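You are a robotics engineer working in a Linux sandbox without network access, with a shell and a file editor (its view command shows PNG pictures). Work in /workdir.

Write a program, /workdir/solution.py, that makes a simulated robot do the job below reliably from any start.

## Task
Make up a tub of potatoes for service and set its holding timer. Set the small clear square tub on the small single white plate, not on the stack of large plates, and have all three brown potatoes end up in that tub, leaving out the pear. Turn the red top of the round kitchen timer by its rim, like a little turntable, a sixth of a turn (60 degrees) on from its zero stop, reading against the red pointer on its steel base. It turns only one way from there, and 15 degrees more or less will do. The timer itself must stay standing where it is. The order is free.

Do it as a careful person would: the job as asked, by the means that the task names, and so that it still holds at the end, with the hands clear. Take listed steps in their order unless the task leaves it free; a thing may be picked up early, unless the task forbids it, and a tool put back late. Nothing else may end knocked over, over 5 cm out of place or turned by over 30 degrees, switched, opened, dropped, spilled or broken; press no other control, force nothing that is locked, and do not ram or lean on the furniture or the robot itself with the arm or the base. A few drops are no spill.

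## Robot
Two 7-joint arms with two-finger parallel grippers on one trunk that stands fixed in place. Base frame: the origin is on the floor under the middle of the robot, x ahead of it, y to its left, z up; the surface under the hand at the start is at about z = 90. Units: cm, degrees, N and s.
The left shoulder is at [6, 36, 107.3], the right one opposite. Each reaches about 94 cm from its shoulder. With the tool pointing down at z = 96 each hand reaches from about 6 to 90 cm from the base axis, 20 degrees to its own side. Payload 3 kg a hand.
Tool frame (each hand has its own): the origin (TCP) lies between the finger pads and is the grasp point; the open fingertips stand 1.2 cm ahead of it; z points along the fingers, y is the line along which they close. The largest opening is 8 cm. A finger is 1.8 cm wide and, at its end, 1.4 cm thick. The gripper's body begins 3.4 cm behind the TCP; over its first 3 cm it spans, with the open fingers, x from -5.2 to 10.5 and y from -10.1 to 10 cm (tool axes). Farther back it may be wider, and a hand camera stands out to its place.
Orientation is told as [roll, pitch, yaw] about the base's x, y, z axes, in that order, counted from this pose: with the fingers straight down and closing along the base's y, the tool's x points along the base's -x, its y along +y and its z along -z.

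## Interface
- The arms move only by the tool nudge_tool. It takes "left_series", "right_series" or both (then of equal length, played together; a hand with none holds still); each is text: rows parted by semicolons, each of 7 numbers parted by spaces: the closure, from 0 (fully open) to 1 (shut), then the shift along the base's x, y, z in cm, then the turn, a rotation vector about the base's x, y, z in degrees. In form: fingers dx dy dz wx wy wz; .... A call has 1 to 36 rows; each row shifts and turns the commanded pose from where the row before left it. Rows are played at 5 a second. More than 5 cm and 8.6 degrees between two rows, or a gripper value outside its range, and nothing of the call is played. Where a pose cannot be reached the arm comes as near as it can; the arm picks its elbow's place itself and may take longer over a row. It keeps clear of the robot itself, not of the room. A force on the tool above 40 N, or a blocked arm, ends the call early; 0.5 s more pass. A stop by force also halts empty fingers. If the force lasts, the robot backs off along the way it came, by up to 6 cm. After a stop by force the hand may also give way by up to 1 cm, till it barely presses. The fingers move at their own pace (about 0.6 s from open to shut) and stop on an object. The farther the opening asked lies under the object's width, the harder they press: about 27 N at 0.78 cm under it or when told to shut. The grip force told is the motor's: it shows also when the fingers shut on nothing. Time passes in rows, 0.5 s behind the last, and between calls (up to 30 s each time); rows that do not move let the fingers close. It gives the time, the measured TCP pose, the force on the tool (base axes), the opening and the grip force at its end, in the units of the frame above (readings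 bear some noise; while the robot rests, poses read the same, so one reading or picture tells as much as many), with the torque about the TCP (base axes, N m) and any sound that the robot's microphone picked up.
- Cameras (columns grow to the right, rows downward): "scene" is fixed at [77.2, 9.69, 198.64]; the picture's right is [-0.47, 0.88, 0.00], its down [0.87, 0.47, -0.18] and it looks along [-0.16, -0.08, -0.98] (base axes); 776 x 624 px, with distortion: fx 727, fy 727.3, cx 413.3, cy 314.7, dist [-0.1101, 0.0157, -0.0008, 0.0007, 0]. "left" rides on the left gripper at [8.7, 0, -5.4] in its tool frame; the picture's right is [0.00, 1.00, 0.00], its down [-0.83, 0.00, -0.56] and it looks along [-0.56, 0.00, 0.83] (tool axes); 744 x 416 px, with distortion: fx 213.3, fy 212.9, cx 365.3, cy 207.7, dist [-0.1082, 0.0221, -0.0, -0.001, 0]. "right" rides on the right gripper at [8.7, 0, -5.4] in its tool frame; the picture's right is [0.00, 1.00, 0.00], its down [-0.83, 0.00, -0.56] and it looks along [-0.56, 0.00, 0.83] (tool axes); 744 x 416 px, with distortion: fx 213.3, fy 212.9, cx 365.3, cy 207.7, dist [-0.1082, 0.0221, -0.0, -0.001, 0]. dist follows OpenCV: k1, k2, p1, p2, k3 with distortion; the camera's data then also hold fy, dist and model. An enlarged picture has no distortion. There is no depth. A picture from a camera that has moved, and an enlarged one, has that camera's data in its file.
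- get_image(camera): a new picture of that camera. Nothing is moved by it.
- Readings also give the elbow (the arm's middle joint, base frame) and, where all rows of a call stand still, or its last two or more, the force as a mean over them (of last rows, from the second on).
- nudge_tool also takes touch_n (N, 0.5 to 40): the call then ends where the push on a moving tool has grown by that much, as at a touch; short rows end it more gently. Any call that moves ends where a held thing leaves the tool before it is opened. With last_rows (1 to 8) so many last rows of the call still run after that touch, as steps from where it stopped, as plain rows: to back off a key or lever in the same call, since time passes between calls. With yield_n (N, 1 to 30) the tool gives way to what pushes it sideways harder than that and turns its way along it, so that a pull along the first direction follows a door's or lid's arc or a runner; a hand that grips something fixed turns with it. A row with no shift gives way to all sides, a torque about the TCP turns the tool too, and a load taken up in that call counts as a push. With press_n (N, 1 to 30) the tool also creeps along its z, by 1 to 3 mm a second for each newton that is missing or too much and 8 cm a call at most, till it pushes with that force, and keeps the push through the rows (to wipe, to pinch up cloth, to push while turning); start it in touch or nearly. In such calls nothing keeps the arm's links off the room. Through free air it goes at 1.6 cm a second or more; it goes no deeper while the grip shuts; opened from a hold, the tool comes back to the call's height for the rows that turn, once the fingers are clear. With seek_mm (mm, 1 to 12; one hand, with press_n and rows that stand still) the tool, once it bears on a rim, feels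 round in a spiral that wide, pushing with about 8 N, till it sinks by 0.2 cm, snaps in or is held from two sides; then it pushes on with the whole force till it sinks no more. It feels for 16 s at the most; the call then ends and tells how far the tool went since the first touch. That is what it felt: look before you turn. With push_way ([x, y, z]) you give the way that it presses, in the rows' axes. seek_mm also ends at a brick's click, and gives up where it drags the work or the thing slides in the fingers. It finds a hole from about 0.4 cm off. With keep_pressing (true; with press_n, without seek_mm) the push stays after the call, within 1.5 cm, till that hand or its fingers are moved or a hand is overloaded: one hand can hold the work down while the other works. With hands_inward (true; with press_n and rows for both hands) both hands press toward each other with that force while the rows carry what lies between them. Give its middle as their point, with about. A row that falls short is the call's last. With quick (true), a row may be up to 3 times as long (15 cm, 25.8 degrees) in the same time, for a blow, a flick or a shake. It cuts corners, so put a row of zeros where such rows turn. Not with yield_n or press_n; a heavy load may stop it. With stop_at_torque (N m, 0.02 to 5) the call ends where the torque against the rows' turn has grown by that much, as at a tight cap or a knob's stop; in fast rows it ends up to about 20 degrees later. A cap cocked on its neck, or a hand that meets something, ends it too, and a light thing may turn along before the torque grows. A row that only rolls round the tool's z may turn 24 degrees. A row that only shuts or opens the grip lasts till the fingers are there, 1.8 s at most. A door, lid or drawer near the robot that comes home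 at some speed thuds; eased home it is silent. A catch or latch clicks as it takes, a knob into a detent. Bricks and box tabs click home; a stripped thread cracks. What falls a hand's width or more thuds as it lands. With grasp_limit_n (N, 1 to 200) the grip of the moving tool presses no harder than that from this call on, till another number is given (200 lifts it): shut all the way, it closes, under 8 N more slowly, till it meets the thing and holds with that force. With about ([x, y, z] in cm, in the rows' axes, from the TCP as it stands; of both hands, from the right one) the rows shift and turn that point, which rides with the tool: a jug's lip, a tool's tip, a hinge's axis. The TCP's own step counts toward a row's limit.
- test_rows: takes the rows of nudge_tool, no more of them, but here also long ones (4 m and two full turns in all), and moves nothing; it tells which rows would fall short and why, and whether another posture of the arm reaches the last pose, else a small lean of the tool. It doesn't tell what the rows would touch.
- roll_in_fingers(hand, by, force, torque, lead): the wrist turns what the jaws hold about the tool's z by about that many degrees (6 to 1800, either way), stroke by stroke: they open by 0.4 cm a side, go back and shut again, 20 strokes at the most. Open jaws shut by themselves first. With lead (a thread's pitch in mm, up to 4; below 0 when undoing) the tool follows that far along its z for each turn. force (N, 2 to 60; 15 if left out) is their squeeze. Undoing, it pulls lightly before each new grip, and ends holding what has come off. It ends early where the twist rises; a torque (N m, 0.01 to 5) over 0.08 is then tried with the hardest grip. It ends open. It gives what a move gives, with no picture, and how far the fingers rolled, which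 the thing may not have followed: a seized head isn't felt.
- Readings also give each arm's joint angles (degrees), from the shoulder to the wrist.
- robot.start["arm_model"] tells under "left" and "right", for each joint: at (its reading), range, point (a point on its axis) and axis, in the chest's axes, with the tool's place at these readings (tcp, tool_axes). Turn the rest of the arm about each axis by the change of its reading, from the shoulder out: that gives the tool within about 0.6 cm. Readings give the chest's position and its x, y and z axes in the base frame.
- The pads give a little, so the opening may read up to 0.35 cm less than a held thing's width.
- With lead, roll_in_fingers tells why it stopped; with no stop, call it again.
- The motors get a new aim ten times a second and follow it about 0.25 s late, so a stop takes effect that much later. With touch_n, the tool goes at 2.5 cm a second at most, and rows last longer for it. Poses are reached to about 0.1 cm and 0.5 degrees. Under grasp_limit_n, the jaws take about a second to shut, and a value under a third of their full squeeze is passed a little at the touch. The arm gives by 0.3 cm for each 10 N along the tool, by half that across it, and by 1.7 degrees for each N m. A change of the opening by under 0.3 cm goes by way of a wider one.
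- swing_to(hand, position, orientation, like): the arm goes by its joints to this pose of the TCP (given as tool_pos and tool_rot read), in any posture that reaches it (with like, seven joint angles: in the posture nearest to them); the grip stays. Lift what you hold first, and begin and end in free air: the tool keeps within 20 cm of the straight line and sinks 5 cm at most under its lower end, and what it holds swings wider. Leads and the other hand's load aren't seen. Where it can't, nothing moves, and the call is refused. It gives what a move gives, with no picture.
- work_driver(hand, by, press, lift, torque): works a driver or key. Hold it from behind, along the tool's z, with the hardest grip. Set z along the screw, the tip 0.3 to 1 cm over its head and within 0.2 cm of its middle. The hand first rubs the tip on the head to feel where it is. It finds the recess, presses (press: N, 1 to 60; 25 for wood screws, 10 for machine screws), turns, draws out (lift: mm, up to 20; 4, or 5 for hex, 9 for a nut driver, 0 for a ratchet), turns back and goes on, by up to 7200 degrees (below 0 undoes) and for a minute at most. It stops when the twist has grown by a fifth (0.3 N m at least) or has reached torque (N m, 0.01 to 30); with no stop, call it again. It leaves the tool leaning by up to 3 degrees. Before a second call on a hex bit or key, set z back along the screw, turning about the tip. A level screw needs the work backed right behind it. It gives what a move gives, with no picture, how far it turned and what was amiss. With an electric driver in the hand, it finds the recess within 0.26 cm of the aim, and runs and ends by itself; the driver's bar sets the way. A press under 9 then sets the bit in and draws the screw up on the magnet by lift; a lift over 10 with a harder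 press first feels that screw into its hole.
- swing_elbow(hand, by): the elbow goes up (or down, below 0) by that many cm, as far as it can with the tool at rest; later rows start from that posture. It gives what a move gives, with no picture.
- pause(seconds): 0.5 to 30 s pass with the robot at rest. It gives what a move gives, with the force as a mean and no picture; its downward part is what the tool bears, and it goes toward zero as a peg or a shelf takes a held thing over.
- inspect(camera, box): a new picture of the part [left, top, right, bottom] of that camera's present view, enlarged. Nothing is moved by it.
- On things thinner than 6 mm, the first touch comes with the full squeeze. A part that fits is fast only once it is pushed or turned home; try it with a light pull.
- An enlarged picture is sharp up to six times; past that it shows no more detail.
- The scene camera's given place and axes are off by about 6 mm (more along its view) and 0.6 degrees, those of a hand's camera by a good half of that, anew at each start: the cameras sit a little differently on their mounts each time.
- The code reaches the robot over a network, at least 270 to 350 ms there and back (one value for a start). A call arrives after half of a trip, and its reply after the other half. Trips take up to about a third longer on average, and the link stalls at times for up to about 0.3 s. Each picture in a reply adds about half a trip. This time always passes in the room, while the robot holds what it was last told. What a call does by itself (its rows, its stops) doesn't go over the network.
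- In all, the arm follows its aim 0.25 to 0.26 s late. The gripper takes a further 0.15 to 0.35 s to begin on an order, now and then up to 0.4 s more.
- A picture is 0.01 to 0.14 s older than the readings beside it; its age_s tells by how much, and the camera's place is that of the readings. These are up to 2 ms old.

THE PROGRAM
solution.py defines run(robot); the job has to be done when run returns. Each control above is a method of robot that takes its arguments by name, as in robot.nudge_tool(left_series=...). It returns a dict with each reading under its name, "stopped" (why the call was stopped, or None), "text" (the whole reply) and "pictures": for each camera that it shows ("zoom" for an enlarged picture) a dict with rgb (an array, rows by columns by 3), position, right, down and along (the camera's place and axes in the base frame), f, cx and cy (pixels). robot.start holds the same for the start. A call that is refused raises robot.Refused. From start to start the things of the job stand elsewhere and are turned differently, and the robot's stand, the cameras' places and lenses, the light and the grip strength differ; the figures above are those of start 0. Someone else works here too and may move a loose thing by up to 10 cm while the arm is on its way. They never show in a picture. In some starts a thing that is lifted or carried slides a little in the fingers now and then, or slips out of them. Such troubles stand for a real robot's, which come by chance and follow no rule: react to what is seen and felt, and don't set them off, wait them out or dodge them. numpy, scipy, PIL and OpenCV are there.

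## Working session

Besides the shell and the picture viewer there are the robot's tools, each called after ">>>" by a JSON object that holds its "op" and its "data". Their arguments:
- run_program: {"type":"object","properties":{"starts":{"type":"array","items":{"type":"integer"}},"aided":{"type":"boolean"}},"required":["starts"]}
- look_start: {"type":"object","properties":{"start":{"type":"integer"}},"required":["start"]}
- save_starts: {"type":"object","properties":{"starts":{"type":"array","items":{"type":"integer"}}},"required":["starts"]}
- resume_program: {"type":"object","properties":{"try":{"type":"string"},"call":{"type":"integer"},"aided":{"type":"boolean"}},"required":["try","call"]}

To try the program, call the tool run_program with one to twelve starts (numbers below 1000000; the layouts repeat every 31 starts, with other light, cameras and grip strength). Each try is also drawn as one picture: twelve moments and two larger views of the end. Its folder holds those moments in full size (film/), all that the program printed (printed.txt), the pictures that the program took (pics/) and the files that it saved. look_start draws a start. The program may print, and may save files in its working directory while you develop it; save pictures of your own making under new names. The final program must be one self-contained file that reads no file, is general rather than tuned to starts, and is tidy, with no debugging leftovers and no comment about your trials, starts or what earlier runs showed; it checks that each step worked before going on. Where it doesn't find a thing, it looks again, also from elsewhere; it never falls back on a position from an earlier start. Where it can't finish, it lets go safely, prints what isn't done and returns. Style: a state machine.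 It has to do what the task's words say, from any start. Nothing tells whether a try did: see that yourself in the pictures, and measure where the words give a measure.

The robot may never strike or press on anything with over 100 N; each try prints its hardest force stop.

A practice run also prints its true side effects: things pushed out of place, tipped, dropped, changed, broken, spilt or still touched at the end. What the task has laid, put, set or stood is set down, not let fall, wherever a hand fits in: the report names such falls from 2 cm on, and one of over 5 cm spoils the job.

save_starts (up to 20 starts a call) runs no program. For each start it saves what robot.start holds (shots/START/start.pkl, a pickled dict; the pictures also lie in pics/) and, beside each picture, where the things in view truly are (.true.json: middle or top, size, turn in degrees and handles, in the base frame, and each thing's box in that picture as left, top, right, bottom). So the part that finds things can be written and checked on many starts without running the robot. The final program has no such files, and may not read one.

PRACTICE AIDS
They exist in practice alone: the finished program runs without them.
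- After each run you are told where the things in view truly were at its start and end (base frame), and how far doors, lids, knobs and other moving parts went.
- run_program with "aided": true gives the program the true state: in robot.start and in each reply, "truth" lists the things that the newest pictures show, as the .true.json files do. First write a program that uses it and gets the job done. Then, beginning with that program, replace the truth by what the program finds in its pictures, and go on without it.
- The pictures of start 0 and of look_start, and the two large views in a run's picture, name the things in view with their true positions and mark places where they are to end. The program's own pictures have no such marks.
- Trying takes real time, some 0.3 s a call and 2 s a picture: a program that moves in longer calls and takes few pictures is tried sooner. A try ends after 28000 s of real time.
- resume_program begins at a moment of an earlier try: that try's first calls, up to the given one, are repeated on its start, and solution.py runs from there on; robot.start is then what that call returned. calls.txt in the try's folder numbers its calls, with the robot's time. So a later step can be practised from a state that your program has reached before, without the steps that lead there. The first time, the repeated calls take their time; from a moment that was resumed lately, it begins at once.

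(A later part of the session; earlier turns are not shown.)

```bash
cd /workdir && wc -l src/*.py && cat src/a_head.py src/b_geom.py src/c_vision.py
```

```text
   32 src/a_head.py
   61 src/b_geom.py
  365 src/c_vision.py
  268 src/d_plan.py
  130 src/e_arm.py
  430 src/f_job.py
 1286 total
"""Make up a tub of potatoes on the side plate and set the kitchen timer.

A state machine (class Job) looks at the counter, takes the next thing that is
not done, does it and looks again. Lengths are in cm and angles in degrees, in
the robot's base frame.
"""
from collections import Counter
from dataclasses import dataclass
from itertools import product

import cv2
import numpy as np
from scipy import ndimage
from scipy.spatial import Delaunay
from scipy.spatial.transform import Rotation

COUNTER_Z = 90.0
WORK_AREA = (42.0, 98.0, -52.0, 56.0)  # x from, x to, y from, y to

PLATE_RADIUS, PLATE_HEIGHT = 9.93, 1.9
STACK_RADIUS, STACK_HEIGHT = 13.5, 4.3
TUB_OUTER, TUB_INNER = (8.8, 8.1, 3.4), (7.25, 6.58, 2.1)  # half sides, corner radius
TUB_HEIGHT, TUB_FLANGE = 10.0, 0.4
TUB_TAPER = 5.0
TUB_SEAT = 1.0  # how much higher the tub stands on the plate
POTATO = (4.55, 3.25, 2.65)  # half axes
POTATOES = 3
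TIMER_RADIUS, TIMER_HEIGHT = 3.1, 6.3
TIMER_GOAL, TIMER_SLACK = 60.0, 7.0
TIMER_RATE = 0.1  # degrees a second that it runs back
TIMER_LEAD = 3.0  # what it runs back during the last checks


# ---------------------------------------------------------------- geometry

def heading(degrees):
    """Level unit vector at that angle from the base's x."""
    return np.array([np.cos(np.radians(degrees)), np.sin(np.radians(degrees))])


def bearing(vector):
    return float(np.degrees(np.arctan2(vector[1], vector[0])))


def wrap(angle, period=360.0):
    return (angle + period / 2) % period - period / 2


def turned(points, degrees):
    c, s = heading(degrees)
    return np.asarray(points) @ np.array([[c, s], [-s, c]])


def distance(a, b):
    return float(np.linalg.norm(np.subtract(a, b)))


def at_height(xy, z):
    xy = np.asarray(xy, float)
    return np.concatenate([xy, np.full(xy.shape[:-1] + (1,), z)], axis=-1)


def box_distance(points, shape):
    """Signed distance of level points from a rounded rectangle."""
    half_x, half_y, radius = shape
    q = np.abs(points) - (half_x - radius, half_y - radius)
    return np.linalg.norm(np.maximum(q, 0), axis=-1) + np.minimum(q.max(axis=-1), 0) - radius


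def outline(shape, spacing=0.4):
    """Points and outward normals round a rounded rectangle (or a circle)."""
    half_x, half_y, radius = shape
    corner = np.array([half_x - radius, half_y - radius])
    points, normals = [], []
    signs = [(1, 1), (-1, 1), (-1, -1), (1, -1)]
    for k, sign in enumerate(signs):
        arc = heading(90 * k + np.arange(0, 90, np.degrees(spacing / radius))).T
        start, end = corner * sign, corner * signs[(k + 1) % 4]
        shares = np.linspace(0, 1, int(distance(start, end) / spacing), endpoint=False)
        normal = heading(90 * k + 90)
        points += [start + radius * arc, start + np.outer(shares, end - start) + radius * normal]
        normals += [arc, np.tile(normal, (len(shares), 1))]
    return np.vstack(points), np.vstack(normals)


@dataclass(eq=False)
class Thing:
    kind: str
    xy: np.ndarray
    yaw: float = 0.0
    top: float = COUNTER_Z
    quality: float = 1.0


# ------------------------------------------------------------------ vision

class Grid:
    """A level raster over part of the counter; rows run along x."""

    def __init__(self, area, step):
        self.step = step
        self.origin = np.array([area[0], area[2]])
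        axes = np.arange(area[0], area[1], step), np.arange(area[2], area[3], step)
        self.xy = np.stack(np.meshgrid(*axes, indexing="ij"), axis=-1)

    @classmethod
    def around(cls, xy, half, step):
        return cls((xy[0] - half, xy[0] + half, xy[1] - half, xy[1] + half), step)

    def sample(self, raster, points):
        cells = ((points - self.origin) / self.step).astype(np.float32)
        return cv2.remap(raster, cells[..., 1], cells[..., 0], cv2.INTER_LINEAR)

    def least(self, raster, width):
        """Each cell's least value over a square of that width."""
        return ndimage.minimum_filter(raster, int(width / self.step) | 1)


class View:
    """One white-balanced picture, with its camera and the parts that show the room."""

    HUES = {"potato": (19, 50), "timer": (-16, 14), "pear": (55, 100)}

    def __init__(self, picture, shift=0.0):
        self.camera = picture
        self.position = np.asarray(picture["position"], float) + shift
        rgb = picture["rgb"].astype(np.float32)
        grey = rgb.mean(axis=2)
        neutral = (grey > 25) & (rgb.max(axis=2) < 240) & (np.ptp(rgb, axis=2) < 0.4 * grey)
        if neutral.any():
            rgb /= np.median(rgb[neutral] / grey[neutral][:, None], axis=0)
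        self.rgb, self.grey = rgb, rgb.mean(axis=2)
        self.hsv = cv2.cvtColor(cv2.GaussianBlur(rgb, (0, 0), 0.8) / 255, cv2.COLOR_RGB2HSV)
        self.open = np.ones(grey.shape, np.float32)

    def covered(self, points):
        """Mask of the pixels that the convex body with these corners covers."""
        mask = np.zeros(self.open.shape, np.uint8)
        pixels = self.project(points)
        pixels = pixels[pixels[:, 0] > -999].astype(np.int32)
        if len(pixels) > 2:
            cv2.fillConvexPoly(mask, cv2.convexHull(pixels), 1)
        return mask > 0

    def hide_hand(self, tcp, axes, opening, with_potato=False):
        bodies = [[(x, side * (opening / 2 + y), z) for x in (-1.1, 1.1)
                   for y, z in ((-0.1, 1.3), (1.6, 1.3), (3.0, -2.2), (3.0, -3.4), (0.8, -3.4))]
                  for side in (-1, 1)]
        if with_potato:
            bodies.append([*product((-5, 5), (-2.5, 2.5), (-1, 2.5)),
                           *product((-3, 3), (-3.6, 3.6), (-2.2, 3.6))])
        for body in bodies:
            self.open[self.covered(tcp + np.array(body) @ axes.T)] = 0
        self.open[int(self.project(tcp + axes @ (1.8, 0.0, -3.0))[1]):] = 0

    def shows(self, xy, radius, z):
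        """Whether most of a level disc lies in open view."""
        disc = xy + radius * heading(np.arange(0, 360, 30)).T
        return self.sample(at_height(disc, z)[None], self.open)[0].mean() > 0.7

    def project(self, points):
        """Pixels of base points; far outside the picture for those that it cannot show."""
        c = self.camera
        offset = np.asarray(points, float) - self.position
        depth = np.maximum(offset @ c["along"], 1e-3)
        x, y = offset @ c["right"] / depth, offset @ c["down"] / depth
        r2 = x * x + y * y
        if c.get("dist") is not None:
            k1, k2, p1, p2, k3 = c["dist"]
            gain = 1 + r2 * (k1 + r2 * (k2 + r2 * k3))
            x, y = (x * gain + 2 * p1 * x * y + p2 * (r2 + 2 * x * x),
                    y * gain + p1 * (r2 + 2 * y * y) + 2 * p2 * x * y)
        pixels = np.stack([c["f"] * x + c["cx"], c.get("fy", c["f"]) * y + c["cy"]], axis=-1)
        return np.where((r2 < 5)[..., None], pixels, -1e3)

    def sample(self, points, *images):
        pixels = self.project(points).astype(np.float32)
        return [cv2.remap(image, pixels[..., 0], pixels[..., 1], cv2.INTER_LINEAR)
                for image in images]

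    def colour(self, kind):
        low, high = self.HUES[kind]
        hue = wrap(self.hsv[..., 0])
        vivid = (self.hsv[..., 1] > 0.36) & (self.hsv[..., 2] > 0.1)
        return (vivid & (hue > low) & (hue < high)).astype(np.float32) * self.open

    def edges(self, grid, z, clear):
        """Edges in the level plane at z: their direction away from a rim, and their weight.

        A white rim is lighter than what lies beside it. A clear rim is faint: it lightens a dark
        background and dims a bright one.
        """
        grey, shown, chroma = self.sample(at_height(grid.xy, z), self.grey, self.open,
                                          np.ascontiguousarray(self.hsv[..., 1]))
        tone = cv2.GaussianBlur(np.log(grey + 12), (0, 0), 0.15 / grid.step)
        along_x, along_y = np.gradient(tone, grid.step)
        sign = grid.least((shown > 0.99) & (chroma < 0.36), 0.8).astype(np.float32)
        contrast = 0.25
        if clear:
            level = np.median(self.grey[self.open > 0])
            low, high = grid.least(grey, 0.6), -grid.least(-grey, 0.6)
            faint = grid.least(high - low < 0.8 * level, 0.4)
            sign *= faint * ((low < 1.8 * level) - 0.7 * (low > 2.5 * level))
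            contrast = np.where(sign < 0, 0.035, 0.07)
        gain = -sign / np.sqrt(along_x ** 2 + along_y ** 2 + contrast ** 2)
        return np.dstack([gain * along_x, gain * along_y, np.abs(sign)]).astype(np.float32)


FINGER_EDGES = (  # ends in tool axes (y from the pad's face), and whether dark turns light there
    ((0.9, 0.93, 0.9), (0.9, 0.93, -0.4), True),
    ((0.8, 0.93, -0.5), (-0.7, 0.93, -0.5), True),
    ((0.9, 0.1, 0.95), (0.9, 1.3, 0.95), False),
    ((0.9, 1.42, 0.9), (0.9, 1.42, -0.4), False),
    ((0.9, 1.5, -0.6), (0.9, 2.6, -2.1), False),
    ((0.9, 2.65, -2.3), (0.9, 2.65, -3.0), False),
)


def mount_error(view, tcp, axes, opening):
    """How far a hand camera truly sits from its given place (tool axes), read off the fingers."""
    middles, sides, signed = [], [], []
    for side, (start, end, dark_to_light) in product((-1, 1), FINGER_EDGES):
        line = (np.linspace(start, end, 8) + (0, opening / 2, 0)) * (1, side, 1)
        points = tcp + line @ axes.T
        across = np.cross(points[-1] - points[0], points[0] - view.position) * side
        middles.append(points)
        sides.append(np.tile(0.06 * across / np.linalg.norm(across), (len(points), 1)))
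        signed += [dark_to_light] * len(points)
    middles, sides, signed = np.vstack(middles), np.vstack(sides), np.array(signed)
    tone = cv2.GaussianBlur(np.log(view.grey + 12), (0, 0), 0.7)

    def match(errors):
        points = middles - (np.atleast_2d(errors) @ axes.T)[:, None]
        step = view.sample(points + sides, tone)[0] - view.sample(points - sides, tone)[0]
        step = step / np.hypot(step, 0.35)
        return np.where(signed, 2 * step, np.abs(step)).mean(axis=1)

    best = np.zeros(3)
    for span, count in ((1.35, 19), (0.2, 11), (0.04, 5)):
        errors = best + np.array(list(product(np.linspace(-span, span, count), repeat=3)))
        scores = match(errors)
        best = errors[scores.argmax()]
    return best, scores.max()


def lumps(view, kind, height, depth, size, ignored):
    """Rounded things of a colour, as (middle, yaw, half axes, whole), for the plane at height.

    depth is their vertical half axis and size their level half axes. A blob that is large
    enough for several is split.
    """
    grid = Grid(WORK_AREA, 0.15)
    heeded = view.open * ~ignored
    mask, shown = view.sample(at_height(grid.xy, height), view.colour(kind) * heeded, heeded)
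    mask = ndimage.binary_fill_holes(ndimage.binary_opening(mask > 0.5, iterations=3))
    border = ~ndimage.binary_erosion(shown > 0.99, iterations=3)
    labels, count = ndimage.label(mask)
    rise = view.position[2] - height
    found = []
    for label in range(1, count + 1):
        blob = labels == label
        slant = np.linalg.norm(grid.xy[blob].mean(axis=0) - view.position[:2]) / rise
        single = np.pi * np.prod(size) * np.hypot(1, slant * depth / np.mean(size))
        share = blob.sum() * grid.step ** 2 / single
        if share < 0.3:
            continue
        for part in split_blob(blob, int(np.clip(share + 0.35, 1, POTATOES)), size[1] / grid.step):
            points = grid.xy[part]
            seen = points.mean(axis=0)
            offset = (view.position[:2] - seen) * (1 - (depth / rise) ** 2)
            middle = view.position[:2] - offset
            shift = seen - middle
            form = ((4 * np.cov(points.T) - np.outer(shift, shift)) * (rise ** 2 - depth ** 2)
                    - depth ** 2 * np.outer(offset, offset)) / rise ** 2
            squares, axes = np.linalg.eigh(form)
            halves = np.sqrt(np.maximum(squares[::-1], 0))
            found.append((middle, bearing(axes[:, 1]), halves, not (part & border).any()))
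    return found


def split_blob(blob, parts, radius):
    """Part a blob at its waists into that many pieces."""
    if parts == 1:
        return [blob]
    depth = ndimage.distance_transform_edt(blob)
    cells = np.argwhere(blob)
    inner = depth[blob]
    for level in np.arange(0.3, 1.2, 0.05) * radius:
        cores, count = ndimage.label(depth > level)
        if count >= parts:
            nearest = ndimage.distance_transform_edt(cores == 0, return_distances=False,
                                                     return_indices=True)
            return [blob & (cores[tuple(nearest)] == k + 1) for k in range(count)]
    criteria = (cv2.TERM_CRITERIA_MAX_ITER, 30, 0)
    _, owner, _ = cv2.kmeans(cells.astype(np.float32), parts, None, criteria, 3,
                             cv2.KMEANS_PP_CENTERS)
    owners = np.full(blob.shape, -1)
    owners[blob] = owner.ravel()
    return [owners == k for k in range(parts)]


ROUNDED = {  # height of the middle, vertical half axis, level half axes, height of the top
    "potato": (POTATO[2], POTATO[2], POTATO[:2], 2 * POTATO[2]),
    "timer": (5.4, 0.9, (TIMER_RADIUS, TIMER_RADIUS), TIMER_HEIGHT),
    "pear": (4.4, 4.4, (3.3, 3.3), 9.7),
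}


def tub_space(tub):
    """Corners of the room inside the tub."""
    ring = turned(outline(TUB_INNER, 1.5)[0], tub.yaw)
    return np.vstack([at_height(tub.xy + ring, tub.top + 1),
                      at_height(tub.xy + 0.9 * ring, tub.top - TUB_HEIGHT)])


def find_rounded(view, kind, tub=None):
    """Potatoes, timer tops or pears outside the tub; quality tells how well the shape fits."""
    height, depth, size, top = ROUNDED[kind]
    ignored = view.covered(tub_space(tub)) if tub else np.zeros(view.open.shape, bool)
    things = []
    for middle, yaw, halves, whole in lumps(view, kind, COUNTER_Z + height, depth, size, ignored):
        misfit = np.abs(halves / size - 1).max()
        things.append(Thing(kind, middle, yaw, COUNTER_Z + top, (1 - misfit) * (1 if whole else 0.6)))
    return things


def find_heap(view, tub):
    """Level points, one for each square cm, that potatoes in the tub cover as seen from above."""
    grid = Grid.around(tub.xy, 12, 1.0)
    brown = view.colour("potato") * view.covered(tub_space(tub))
    return grid.xy[view.sample(at_height(grid.xy, tub.top - TUB_HEIGHT + POTATO[2]), brown)[0] > 0.5]


class Rim:
    """A level rim of known shape, found by matching its outlines to the edges in a view."""

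    STEP = 0.125

    def __init__(self, kind, outer, inner=None):
        self.kind, self.clear = kind, inner is not None
        self.points, self.normals = outline(outer)
        if inner:
            points, normals = outline(inner)
            self.points = np.vstack([self.points, points])
            self.normals = np.vstack([self.normals, -normals])
        self.reach = np.ceil(np.linalg.norm(self.points, axis=1).max()) + 2

    def _coarse(self, grid, edges):
        """The best place and yaw on a raster of half the fineness."""
        field = np.ascontiguousarray(cv2.GaussianBlur(edges[..., :2], (0, 0), 1.6)[::2, ::2])
        half = int(self.reach / (2 * self.STEP))
        best = (-np.inf, None)
        for yaw in range(0, 180, 5) if self.clear else [0]:
            template = np.zeros((2 * half + 1, 2 * half + 1, 2), np.float32)
            cells = np.round(turned(self.points, yaw) / (2 * self.STEP)).astype(int) + half
            np.add.at(template, tuple(cells.T), turned(self.normals, yaw))
            score = cv2.matchTemplate(field, template, cv2.TM_CCORR)
            row, column = np.unravel_index(score.argmax(), score.shape)
            if score[row, column] > best[0]:
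                best = (score[row, column], (*grid.xy[2 * (row + half), 2 * (column + half)], yaw))
        return np.array(best[1])

    def _refine(self, grid, edges, pose):
        shifts = np.linspace(-1, 1, 5)
        offsets = np.array(list(product(shifts, repeat=2)))
        least_seen = (0.5 if self.clear else 0.7) * len(self.points)
        for span in (0.6, 0.25, 0.1):
            fits = []
            for yaw in pose[2] + 7 * span * shifts if self.clear else [0]:
                places = pose[:2] + span * offsets
                seen = grid.sample(edges, places[:, None] + turned(self.points, yaw))
                match = (seen[..., :2] * turned(self.normals, yaw)).sum(axis=(1, 2))
                match /= np.maximum(seen[..., 2].sum(axis=1), least_seen)
                fits.append((match.max(), *places[match.argmax()], yaw))
            quality, *pose = max(fits)
        return quality, *pose

    def find(self, view, z, near=None, within=12.0):
        """The best match, anywhere or near a place; its quality lies between 0 and 1."""
        area = WORK_AREA if near is None else np.repeat(near, 2) + within * np.array([-1, 1, -1, 1])
        grid = Grid(area + self.reach * np.array([-1, 1, -1, 1]), self.STEP)
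        edges = view.edges(grid, z, self.clear)
        guess = self._coarse(grid, edges)
        quality, x, y, yaw = max(self._refine(grid, edges, guess + (0, 0, turn)) for turn in (0, 90))
        return Thing(self.kind, np.array([x, y]), wrap(yaw, 180), z, quality)


TUB_RIM = Rim("tub", TUB_OUTER, TUB_INNER)
PLATE_RIM = Rim("plate", (PLATE_RADIUS,) * 3)
STACK_RIM = Rim("stack", (STACK_RADIUS,) * 3)


def find_plate(view, near=None):
    """The single small plate, which has no larger plate's rim round it."""
    plate = PLATE_RIM.find(view, COUNTER_Z + PLATE_HEIGHT, near)
    if plate.quality < 0.45:
        return None
    stack = STACK_RIM.find(view, COUNTER_Z + STACK_HEIGHT, plate.xy, within=2.5)
    return plate if stack.quality < plate.quality else None


def find_tub(view, plate, near=None):
    """The tub, on the counter or on the plate."""
    rim = COUNTER_Z + TUB_HEIGHT - TUB_FLANGE
    tub = TUB_RIM.find(view, rim, near)
    if plate and min(distance(xy, plate.xy) for xy in (tub.xy, near) if xy is not None) < PLATE_RADIUS:
        seated = TUB_RIM.find(view, rim + TUB_SEAT, plate.xy, within=PLATE_RADIUS)
        if distance(tub.xy, plate.xy) < PLATE_RADIUS or seated.quality > tub.quality:
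            tub = seated
    tub.top += TUB_FLANGE
    return tub if tub.quality > 0.54 else None


def runs(flags, angles):
    """Middle and width of each stretch of set flags that does not touch an end."""
    spans = [span for span, in ndimage.find_objects(ndimage.label(flags)[0])
             if span.start > 0 and span.stop < len(flags)]
    return [(angles[span].mean(), np.ptp(angles[span])) for span in spans]


def read_timer(view, xy):
    """The pointer's bearing and the numerals in sight as (bearing, width); None for no pointer."""
    angles = np.arange(-58, 58, 0.25)
    facing = bearing(view.position[:2] - xy)
    ring = xy + TIMER_RADIUS * heading(facing + angles).T

    def strip(heights):
        points = np.dstack([*np.broadcast_arrays(*ring.T, COUNTER_Z + heights)])
        return view.sample(points, view.rgb)[0]

    def redness(heights):
        rgb = strip(heights) + 4
        return np.log(rgb[..., 0] / rgb[..., 1])

    levels = np.arange(4.4, 6.0, 0.02)
    cap = levels[(redness(levels[:, None]) > 0.3).argmax(axis=0)]
    cap = np.polyval(np.polyfit(angles, ndimage.median_filter(cap, 31), 2), angles)
    on_base = np.median(redness(cap - np.arange(1.85, 2.45, 0.02)[:, None]), axis=0)
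    on_base -= ndimage.grey_opening(on_base, 41)
    marks = [mark for mark in runs(on_base > max(0.1, on_base.max() / 2), angles) if 1.5 < mark[1] < 7]
    if len(marks) != 1:
        return None
    band = strip(cap - np.arange(0.18, 0.56, 0.02)[:, None]).mean(axis=2)
    paper = ndimage.grey_closing(band.max(axis=0), 41)
    inked = ndimage.binary_closing(band.min(axis=0) < 0.78 * paper, np.ones(17), border_value=1)
    numerals = [(facing + middle, width) for middle, width in runs(inked, angles) if 4 < width < 20]
    return facing + marks[0][0], numerals


def scale_reading(pointer, numerals, expected):
    """Degrees from zero; numerals stand 60 apart, so expected tells which one is at the pointer."""
    if not numerals:
        return None
    place, width = min(numerals, key=lambda numeral: abs(wrap(numeral[0] - pointer)))
    past = wrap(pointer - place)
    single_digit = width < 10.5
    return past if single_digit else past + 60 * max(1, round((expected - past) / 60))
```

```bash
cd /workdir && cat src/d_plan.py src/e_arm.py
```

```text
# ---------------------------------------------------------------- planning
# A pose is the array x, y, z, roll, pitch, yaw of a hand's TCP.

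SIDE = {"left": 1, "right": -1}
SHOULDER = (6.0, 36.0, 107.3)
WRIST_BACK, WRIST_ASIDE, WRIST_REACH = 20.7, 8.8, 70.3
LAST_JOINT = (-195.0, 105.0)
FULL_OPENING = 8.0
BODY_BACK = 3.4  # from the TCP to the gripper's body
CAMERA = (8.7, 0.0, -5.4)
TRAVEL_Z = COUNTER_Z + 18

SOLIDS = {  # level rounded rectangle, depth of the middle under the top, half height, rounding
    "potato": [((4.6, 3.3, 2.8), 2.65, 2.7, 2.2)],
    "timer": [((TIMER_RADIUS,) * 3, TIMER_HEIGHT / 2, TIMER_HEIGHT / 2, 0.3)],
    "pear": [((r, r, r), depth, r, r) for r, depth in ((3.6, 6.3), (2.4, 3.7), (1.6, 1.5))],
    "tub": [(TUB_OUTER, TUB_HEIGHT / 2, TUB_HEIGHT / 2, 0.0)],
    "plate": [((PLATE_RADIUS,) * 3, PLATE_HEIGHT / 2, PLATE_HEIGHT / 2, 0.0)],
}


def pose_at(xy, z, yaw, pitch=0.0, roll=0.0):
    return np.array([xy[0], xy[1], z, roll, pitch, yaw], float)


def tool_axes(rpy):
    return Rotation.from_euler("xyz", rpy, degrees=True).as_matrix() @ np.diag([-1.0, 1.0, -1.0])


def backed(pose, length):
    """The pose drawn back along the fingers."""
    return pose - length * np.r_[tool_axes(pose[3:])[:, 2], 0, 0, 0]


def with_z(pose, z):
    return np.r_[pose[:2], z, pose[3:]]


def shoulder(hand):
    return np.multiply(SHOULDER, (1, SIDE[hand], 1))


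def overreach(hand, pose):
    """How far beyond the arm's length a pose lies."""
    fingers = tool_axes(pose[3:])[:, 2]
    span = shoulder(hand) - (pose[:3] - WRIST_BACK * fingers)
    along = span @ fingers
    return np.hypot(np.linalg.norm(span - along * fingers) - WRIST_ASIDE, along) - WRIST_REACH


def reaches(hand, *poses):
    """Whether the arm gets to all these poses with some room to spare in its joints."""
    for pose in poses:
        last_joint = SIDE[hand] * (pose[5] - bearing(pose[:2] - shoulder(hand)[:2]))
        if overreach(hand, pose) > 0 or not LAST_JOINT[0] < last_joint < LAST_JOINT[1]:
            return False
    return True


def drawn_in(hand, pose):
    """The pose, brought toward the shoulder as far as the arm's length demands."""
    inward = heading(bearing(shoulder(hand)[:2] - pose[:2]))
    return pose + 1.1 * max(overreach(hand, pose), 0) * np.r_[inward, 0, 0, 0, 0]


def yaws_along(direction):
    """All hand yaws at which the fingers close across a direction."""
    return wrap(direction, 180) + np.array([-180, 0, 180])


def overhead(hand, tub):
    """Pose from which the camera looks down into the tub."""
    for pitch, short in ((15, 2.0), (8, 3.5), (0, 5.0)):
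        camera = np.r_[tub.xy - (short, 0), tub.top + 14.5]
        pose = np.r_[camera - tool_axes((0, pitch, 0)) @ CAMERA, 0, pitch, 0]
        if reaches(hand, pose):
            break
    return drawn_in(hand, pose)


def hand_points(opening):
    """Points on the side of the gripper that faces the work, in tool axes."""
    finger = ((0, 1.2), (0.7, 1.2), (1.4, 1.2), (1.4, -0.5), (2.05, -1.35), (2.7, -2.2))
    fingers = [(x, side * (opening / 2 + y), z)
               for x, side, (y, z) in product((-0.9, 0, 0.9), (-1, 1), finger)]
    body = product((-2.2, 0, 2.2), np.linspace(-10.2, 10.2, 17), (-BODY_BACK, -6.0))
    cameras = product((-5.5, -3.5, 7.0, 9.0, 11.0), (-2, 0, 2), (-4.3,))
    return np.array([*fingers, *body, *cameras], float)


def clearance(points, things):
    """Least distance of base points from the things."""
    least = np.inf
    for thing in things:
        level = turned(points[:, :2] - thing.xy, -thing.yaw)
        for shape, depth, half_height, rounding in SOLIDS[thing.kind]:
            gaps = np.c_[box_distance(level, np.subtract(shape, rounding)),
                         np.abs(points[:, 2] - thing.top + depth) - half_height + rounding]
            gap = np.linalg.norm(np.maximum(gaps, 0), axis=1) + np.minimum(gaps.max(axis=1), 0)
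            least = min(least, gap.min() - rounding)
    return least


def hand_clearance(pose, things, opening=FULL_OPENING):
    """Room round the gripper at a pose and on the last stretch of the way to it."""
    points = hand_points(opening)
    points = np.vstack([points - (0, 0, back) for back in (0, 1.5, 3)])
    points = pose[:3] + points @ tool_axes(pose[3:]).T
    return min(clearance(points, things), points[:, 2].min() - COUNTER_Z + 0.5)


def crowding(room):
    """Cost of having only that much room."""
    return np.inf if room < 0.1 else 6 * max(0.0, 1.2 - room) ** 2


def cheapest(options, extra_cost):
    """Of options (cost, ...), the one with the least total cost, which replaces the first entry."""
    best = (np.inf,)
    for cost, *rest in sorted(options, key=lambda option: option[0]):
        if cost >= best[0]:
            break
        total = cost + extra_cost(*rest)
        if total < best[0]:
            best = (total, *rest)
    return best if np.isfinite(best[0]) else None


def yaw_cost(yaw):
    """The camera is best kept on the robot's side, away from the back of the counter."""
    return (yaw / 130) ** 2


def was_blocked(hand, pose, blocked):
    return any(hand == other and distance(pose[:2], spot[:2]) < 2.5
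               and abs(wrap(pose[5] - spot[5])) < 8 and distance(pose[3:5], spot[3:5]) < 6
               for other, spot in blocked)


def plan_potato_grasp(hands, potato, others, blocked, upright=False, present=None):
    """Cost, hand and pose for a grasp across the potato's width, if possible near the present yaw."""
    pitches = (0,) if upright else (0, -10, 10, -20, 20, -30, 30)
    rolls = (0,) if upright else (0, -8, 8, -15, 15)
    options = []
    for hand, yaw, skew, pitch, roll, slide, rise in product(
            hands, yaws_along(potato.yaw), (0, -8, 8, -16, 16), pitches, rolls, (0, -1, 1), (0, 0.3)):
        cost = (yaw_cost(yaw) + (skew / 10) ** 2 + (pitch / 14) ** 2 + (roll / 8) ** 2
                + 0.6 * abs(slide) + 2 * rise + 3 * (present is not None and abs(yaw - present) > 90))
        xy = potato.xy + slide * heading(potato.yaw)
        pose = pose_at(xy, COUNTER_Z + POTATO[2] + 0.75 + rise, yaw + skew, pitch, roll)
        if reaches(hand, pose):
            options.append((cost, hand, pose))

    def extra(hand, pose):
        if was_blocked(hand, pose, blocked) or not reaches(hand, backed(pose, 9)):
            return np.inf
        return crowding(hand_clearance(pose, others))

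    return cheapest(options, extra)


def plan_tub_grasp(tub, goal, others, blocked):
    """Cost, hand, pose for pinching a wall, and the pose that then stands the tub on the goal."""
    options = []
    for hand, wall in product(SIDE, range(4)):
        outward = tub.yaw + 90 * wall
        arm = TUB_INNER[wall % 2] - 0.05
        for yaw in yaws_along(outward + 90):
            roll = TUB_TAPER * np.sin(np.radians(yaw - outward))
            grasp = pose_at(tub.xy + arm * heading(outward), tub.top - 2.0, yaw, roll=roll)
            square = wrap(yaw, 90)
            for turn in (-square, 0.0):
                place = pose_at(goal + arm * heading(outward + turn),
                                COUNTER_Z + TUB_SEAT + TUB_HEIGHT - 2.0, yaw + turn, roll=roll)
                cost = (yaw_cost(yaw) + yaw_cost(yaw + turn) + abs(square + turn) / 30
                        + 0.3 * SIDE[hand] * -heading(outward)[1])
                if reaches(hand, with_z(grasp, TRAVEL_Z), with_z(place, TRAVEL_Z)):
                    options.append((cost, hand, grasp, place))

    def extra(hand, grasp, place):
        if was_blocked(hand, grasp, blocked):
            return np.inf
        return crowding(min(hand_clearance(pose, others, 5.5) for pose in (grasp, place)))

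    return cheapest(options, extra)


def potato_points(pose, grasp, potato):
    """Points on the underside of a potato, taken at grasp, when the hand is at pose."""
    shape = SOLIDS["potato"][0][0]
    ring = turned(outline(shape, 1.5)[0], potato.yaw)
    middle = COUNTER_Z + POTATO[2]
    points = np.vstack([at_height(potato.xy + share * ring, middle - drop)
                        for share, drop in ((1.0, 0.0), (0.85, 1.6), (0.5, POTATO[2]))])
    return pose[:3] + (points - grasp[:3]) @ tool_axes(grasp[3:]) @ tool_axes(pose[3:]).T


def tub_points(pose, grasp, tub):
    """Points on the outside of the tub, taken at grasp, when the hand is at pose."""
    rim, wall = (turned(outline(shape, 2.0)[0], tub.yaw) for shape in (TUB_OUTER, TUB_INNER))
    points = np.vstack([at_height(tub.xy + rim, tub.top - TUB_FLANGE)]
                       + [at_height(tub.xy + share * wall, tub.top - drop)
                          for share, drop in ((1.0, 4.0), (0.95, 7.0), (0.92, TUB_HEIGHT))])
    return pose[:3] + (points - grasp[:3]) @ tool_axes(grasp[3:]) @ tool_axes(pose[3:]).T


def plan_relay(hand, grasp, potato, loader, others, on_counter):
    """Cost and pose for laying a potato down where the loading hand can take it upright."""
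    options = []
    for xy in Grid((48, 82, -26, 26), 1.5).xy.reshape(-1, 2):
        if distance(xy, potato.xy) < 4 or not on_counter(xy, 4.0):
            continue
        for yaw in range(-90, 91, 15):
            place = np.r_[xy, grasp[2:5], yaw]
            again = pose_at(xy, grasp[2], yaw)
            if reaches(hand, with_z(place, TRAVEL_Z)) and reaches(loader, with_z(again, TRAVEL_Z)):
                options.append((distance(xy, grasp[:2]) / 40 + yaw_cost(yaw), place, again))

    def extra(place, again):
        room = clearance(potato_points(place, grasp, potato), others)
        if room < 1.0:
            return np.inf
        hand_room = min(hand_clearance(pose, others) for pose in (place, again))
        return crowding(room / 3) + crowding(hand_room)

    return cheapest(options, extra)


def plan_carry(hand, start, end, load, others, on_counter):
    """Waypoints of a low way from over start to over end that clears the other things."""
    way = end[:2] - start[:2]
    aside = heading(bearing(way) + 90)
    options = []
    for lift, swerve in product(np.arange(2.5, 15.0), (0, -4, 4, -8, 8, -12, 12)):
        middle = (start + end) / 2 + swerve * np.r_[aside, 0, 0, 0, 0]
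        path = [with_z(pose, min(start[2], end[2]) + lift) for pose in (start, middle, end)]
        if (not swerve or on_counter(middle[:2], 3.0)) and reaches(hand, *path):
            options.append((lift + 0.2 * abs(swerve), path if swerve else path[::2]))

    def extra(path):
        for a, b in zip(path, path[1:]):
            for pose in np.linspace(a, b, int(np.abs(b - a).max() / 3) + 2):
                points = pose[:3] + hand_points(7.0) @ tool_axes(pose[3:]).T
                at_end = min(distance(pose[:2], stop[:2]) for stop in (start, end)) < 2
                if clearance(np.vstack([points, load(pose)]), others) < (0.0 if at_end else 1.0):
                    return np.inf
        return 0.0

    best = cheapest(options, extra)
    return best[1] if best else [with_z(pose, TRAVEL_Z) for pose in (start, end)]



def plan_drops(tub, heap, yaw):
    """Places and yaws, best first, for letting a potato down into the tub beside those in it.

    The fingers close along a diagonal of the tub, where they have the most room.
    """
    corner = bearing(np.subtract(TUB_INNER[:2], TUB_INNER[2]))
    offsets = (-2.1, 2.1) if len(heap) < 65 else (-1.0, 0.0, 1.0)
    options = []
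    for sign, offset in product((-1, 1), offsets):
        diagonal = wrap(tub.yaw + sign * corner - 90, 180)
        xy = tub.xy + offset * heading(diagonal + 90)
        beneath = np.linalg.norm(turned(heap - xy, -diagonal) / POTATO[:2], axis=1) < 1
        options.append((beneath.sum() + abs(diagonal - yaw) / 100, xy, diagonal))
    return [option[1:] for option in sorted(options, key=lambda option: option[0])]

# -------------------------------------------------------------------- arms

class Setback(Exception):
    """A step did not go as it should have."""


class Arm:
    """One arm with its gripper and camera; it keeps track of the commanded pose."""

    def __init__(self, robot, hand, readings):
        self.robot, self.hand, self.readings = robot, hand, readings
        self.aim = self.pose(near=0.0)
        self.closure = 1 - min(self.opening / FULL_OPENING, 1.0)
        self.mount_error = np.zeros(3)
        self.holding = None

    @property
    def opening(self):
        return self.readings[f"{self.hand}_gripper_width"]

    def pose(self, near=None):
        """The measured pose, its yaw counted on from the commanded one."""
        pose = np.r_[self.readings[f"{self.hand}_tool_pos"], self.readings[f"{self.hand}_tool_rot"]]
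        near = self.aim[5] if near is None else near
        pose[5] = near + wrap(pose[5] - near)
        return pose

    def _play(self, rows, **options):
        series = "; ".join(" ".join(f"{value:.4f}" for value in (self.closure, *row)) for row in rows)
        reply = self.robot.nudge_tool(**{f"{self.hand}_series": series}, **options)
        self.readings.update(reply)
        return reply["stopped"]

    def _follow(self, path, stride, dwell=0, **options):
        """Play a path, each leg eased in and out; gives why it was stopped, or None."""
        poses = [self.aim] * (1 + dwell)
        for goal in path:
            leg = goal - poses[-1]
            count = max(np.linalg.norm(leg[:3]) / stride, np.linalg.norm(leg[3:]) / (2.4 * stride))
            if count > 0.01:
                shares = np.cumsum([0.5, *np.ones(int(count)), 0.5] if count > 1 else [1.0])
                poses += list(poses[-1] + np.outer(shares / shares[-1], leg))
        for first in range(0, len(poses) - 1, 36):
            part = poses[first:first + 37]
            rows = [np.r_[b[:3] - a[:3], Rotation.from_matrix(
                tool_axes(b[3:]) @ tool_axes(a[3:]).T).as_rotvec(degrees=True)]
                for a, b in zip(part, part[1:])]
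            stopped = self._play(rows, **options)
            self.aim = part[-1] if not stopped else part[len(part) // 2]
            miss = self.pose() - self.aim
            if stopped or np.linalg.norm(miss[:3]) > 1.2 or np.abs(miss[3:]).max() > 5:
                self.aim = self.pose()
                return stopped or "it fell short"
        return None

    def move(self, *path, stride=3.0, **options):
        stopped = self._follow(path, stride, **options)
        if stopped:
            raise Setback(f"the {self.hand} arm did not get through: {stopped}")

    def feel(self, *path, force=4.0):
        """Go slowly until something is touched; gives how far short of the end that was."""
        stopped = self._follow(path, 0.5, touch_n=force)
        if stopped and "as much as was asked" not in stopped:
            raise Setback(f"the {self.hand} arm did not get through: {stopped}")
        return distance(self.aim[:3], path[-1][:3])

    def rise(self):
        if self.aim[2] < TRAVEL_Z - 0.5:
            self.move(drawn_in(self.hand, with_z(self.aim, TRAVEL_Z)))

    def travel(self, goal):
        """Take the hand to a pose, above the things on the counter and within the arm's reach."""
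        self.rise()
        way = np.linspace(self.aim, with_z(goal, max(TRAVEL_Z, goal[2])), 5)[1:]
        if all(overreach(self.hand, pose) <= 0 for pose in way):
            way = way[-1:]
        self.move(*[drawn_in(self.hand, pose) for pose in way], goal)

    def untwist(self):
        """Bring the upper arm back to its plain posture if it has drifted round; in free air only."""
        joints = list(self.readings[f"{self.hand}_joint angles"])
        if abs(joints[2]) > 25:
            joints[:3] = joints[0] + joints[2], 0.0, 0.0
            self.readings.update(self.robot.swing_to(
                hand=self.hand, position=self.aim[:3].tolist(), orientation=wrap(self.aim[3:]).tolist(),
                like=joints))

    def settle(self):
        """Stand still a moment, and forget a thing that is no longer between the fingers."""
        self._play(np.zeros((2, 6)))
        if self.opening < 0.15:
            self.holding = None

    def open_to(self, width):
        self.closure = 1 - min(width / FULL_OPENING, 1.0)
        self.holding = None
        self._play(np.zeros((2, 6)))

    def shut(self, force=200):
        self.closure = 1.0
        self._play(np.zeros((2, 6)), grasp_limit_n=force)
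        return self.opening

    def _picture(self):
        return self.robot.get_image(camera=self.hand)["pictures"][self.hand]

    def calibrate(self, picture=None):
        """Find where the camera truly sits; tells whether the fingers were clearly seen."""
        view = View(picture or self._picture())
        pose = self.pose()
        error, match = mount_error(view, pose[:3], tool_axes(pose[3:]), self.opening)
        if match > 0.8:
            self.mount_error = error
        return match > 0.8

    def look(self):
        picture, pose = self._picture(), self.pose()
        view = View(picture, tool_axes(pose[3:]) @ self.mount_error)
        view.hide_hand(pose[:3], tool_axes(pose[3:]), self.opening, self.holding == "potato")
        return view

    def look_closely(self, view, points):
        """An enlarged picture of the part of the present view that holds these points."""
        pixels = np.clip(view.project(points), 0, np.array(view.open.shape[::-1]) - 1)
        box = [int(value) for value in (*pixels.min(axis=0), *pixels.max(axis=0))]
        picture = self.robot.inspect(camera=self.hand, box=box)["pictures"]["zoom"]
        return View(picture, tool_axes(self.aim[3:]) @ self.mount_error)
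```

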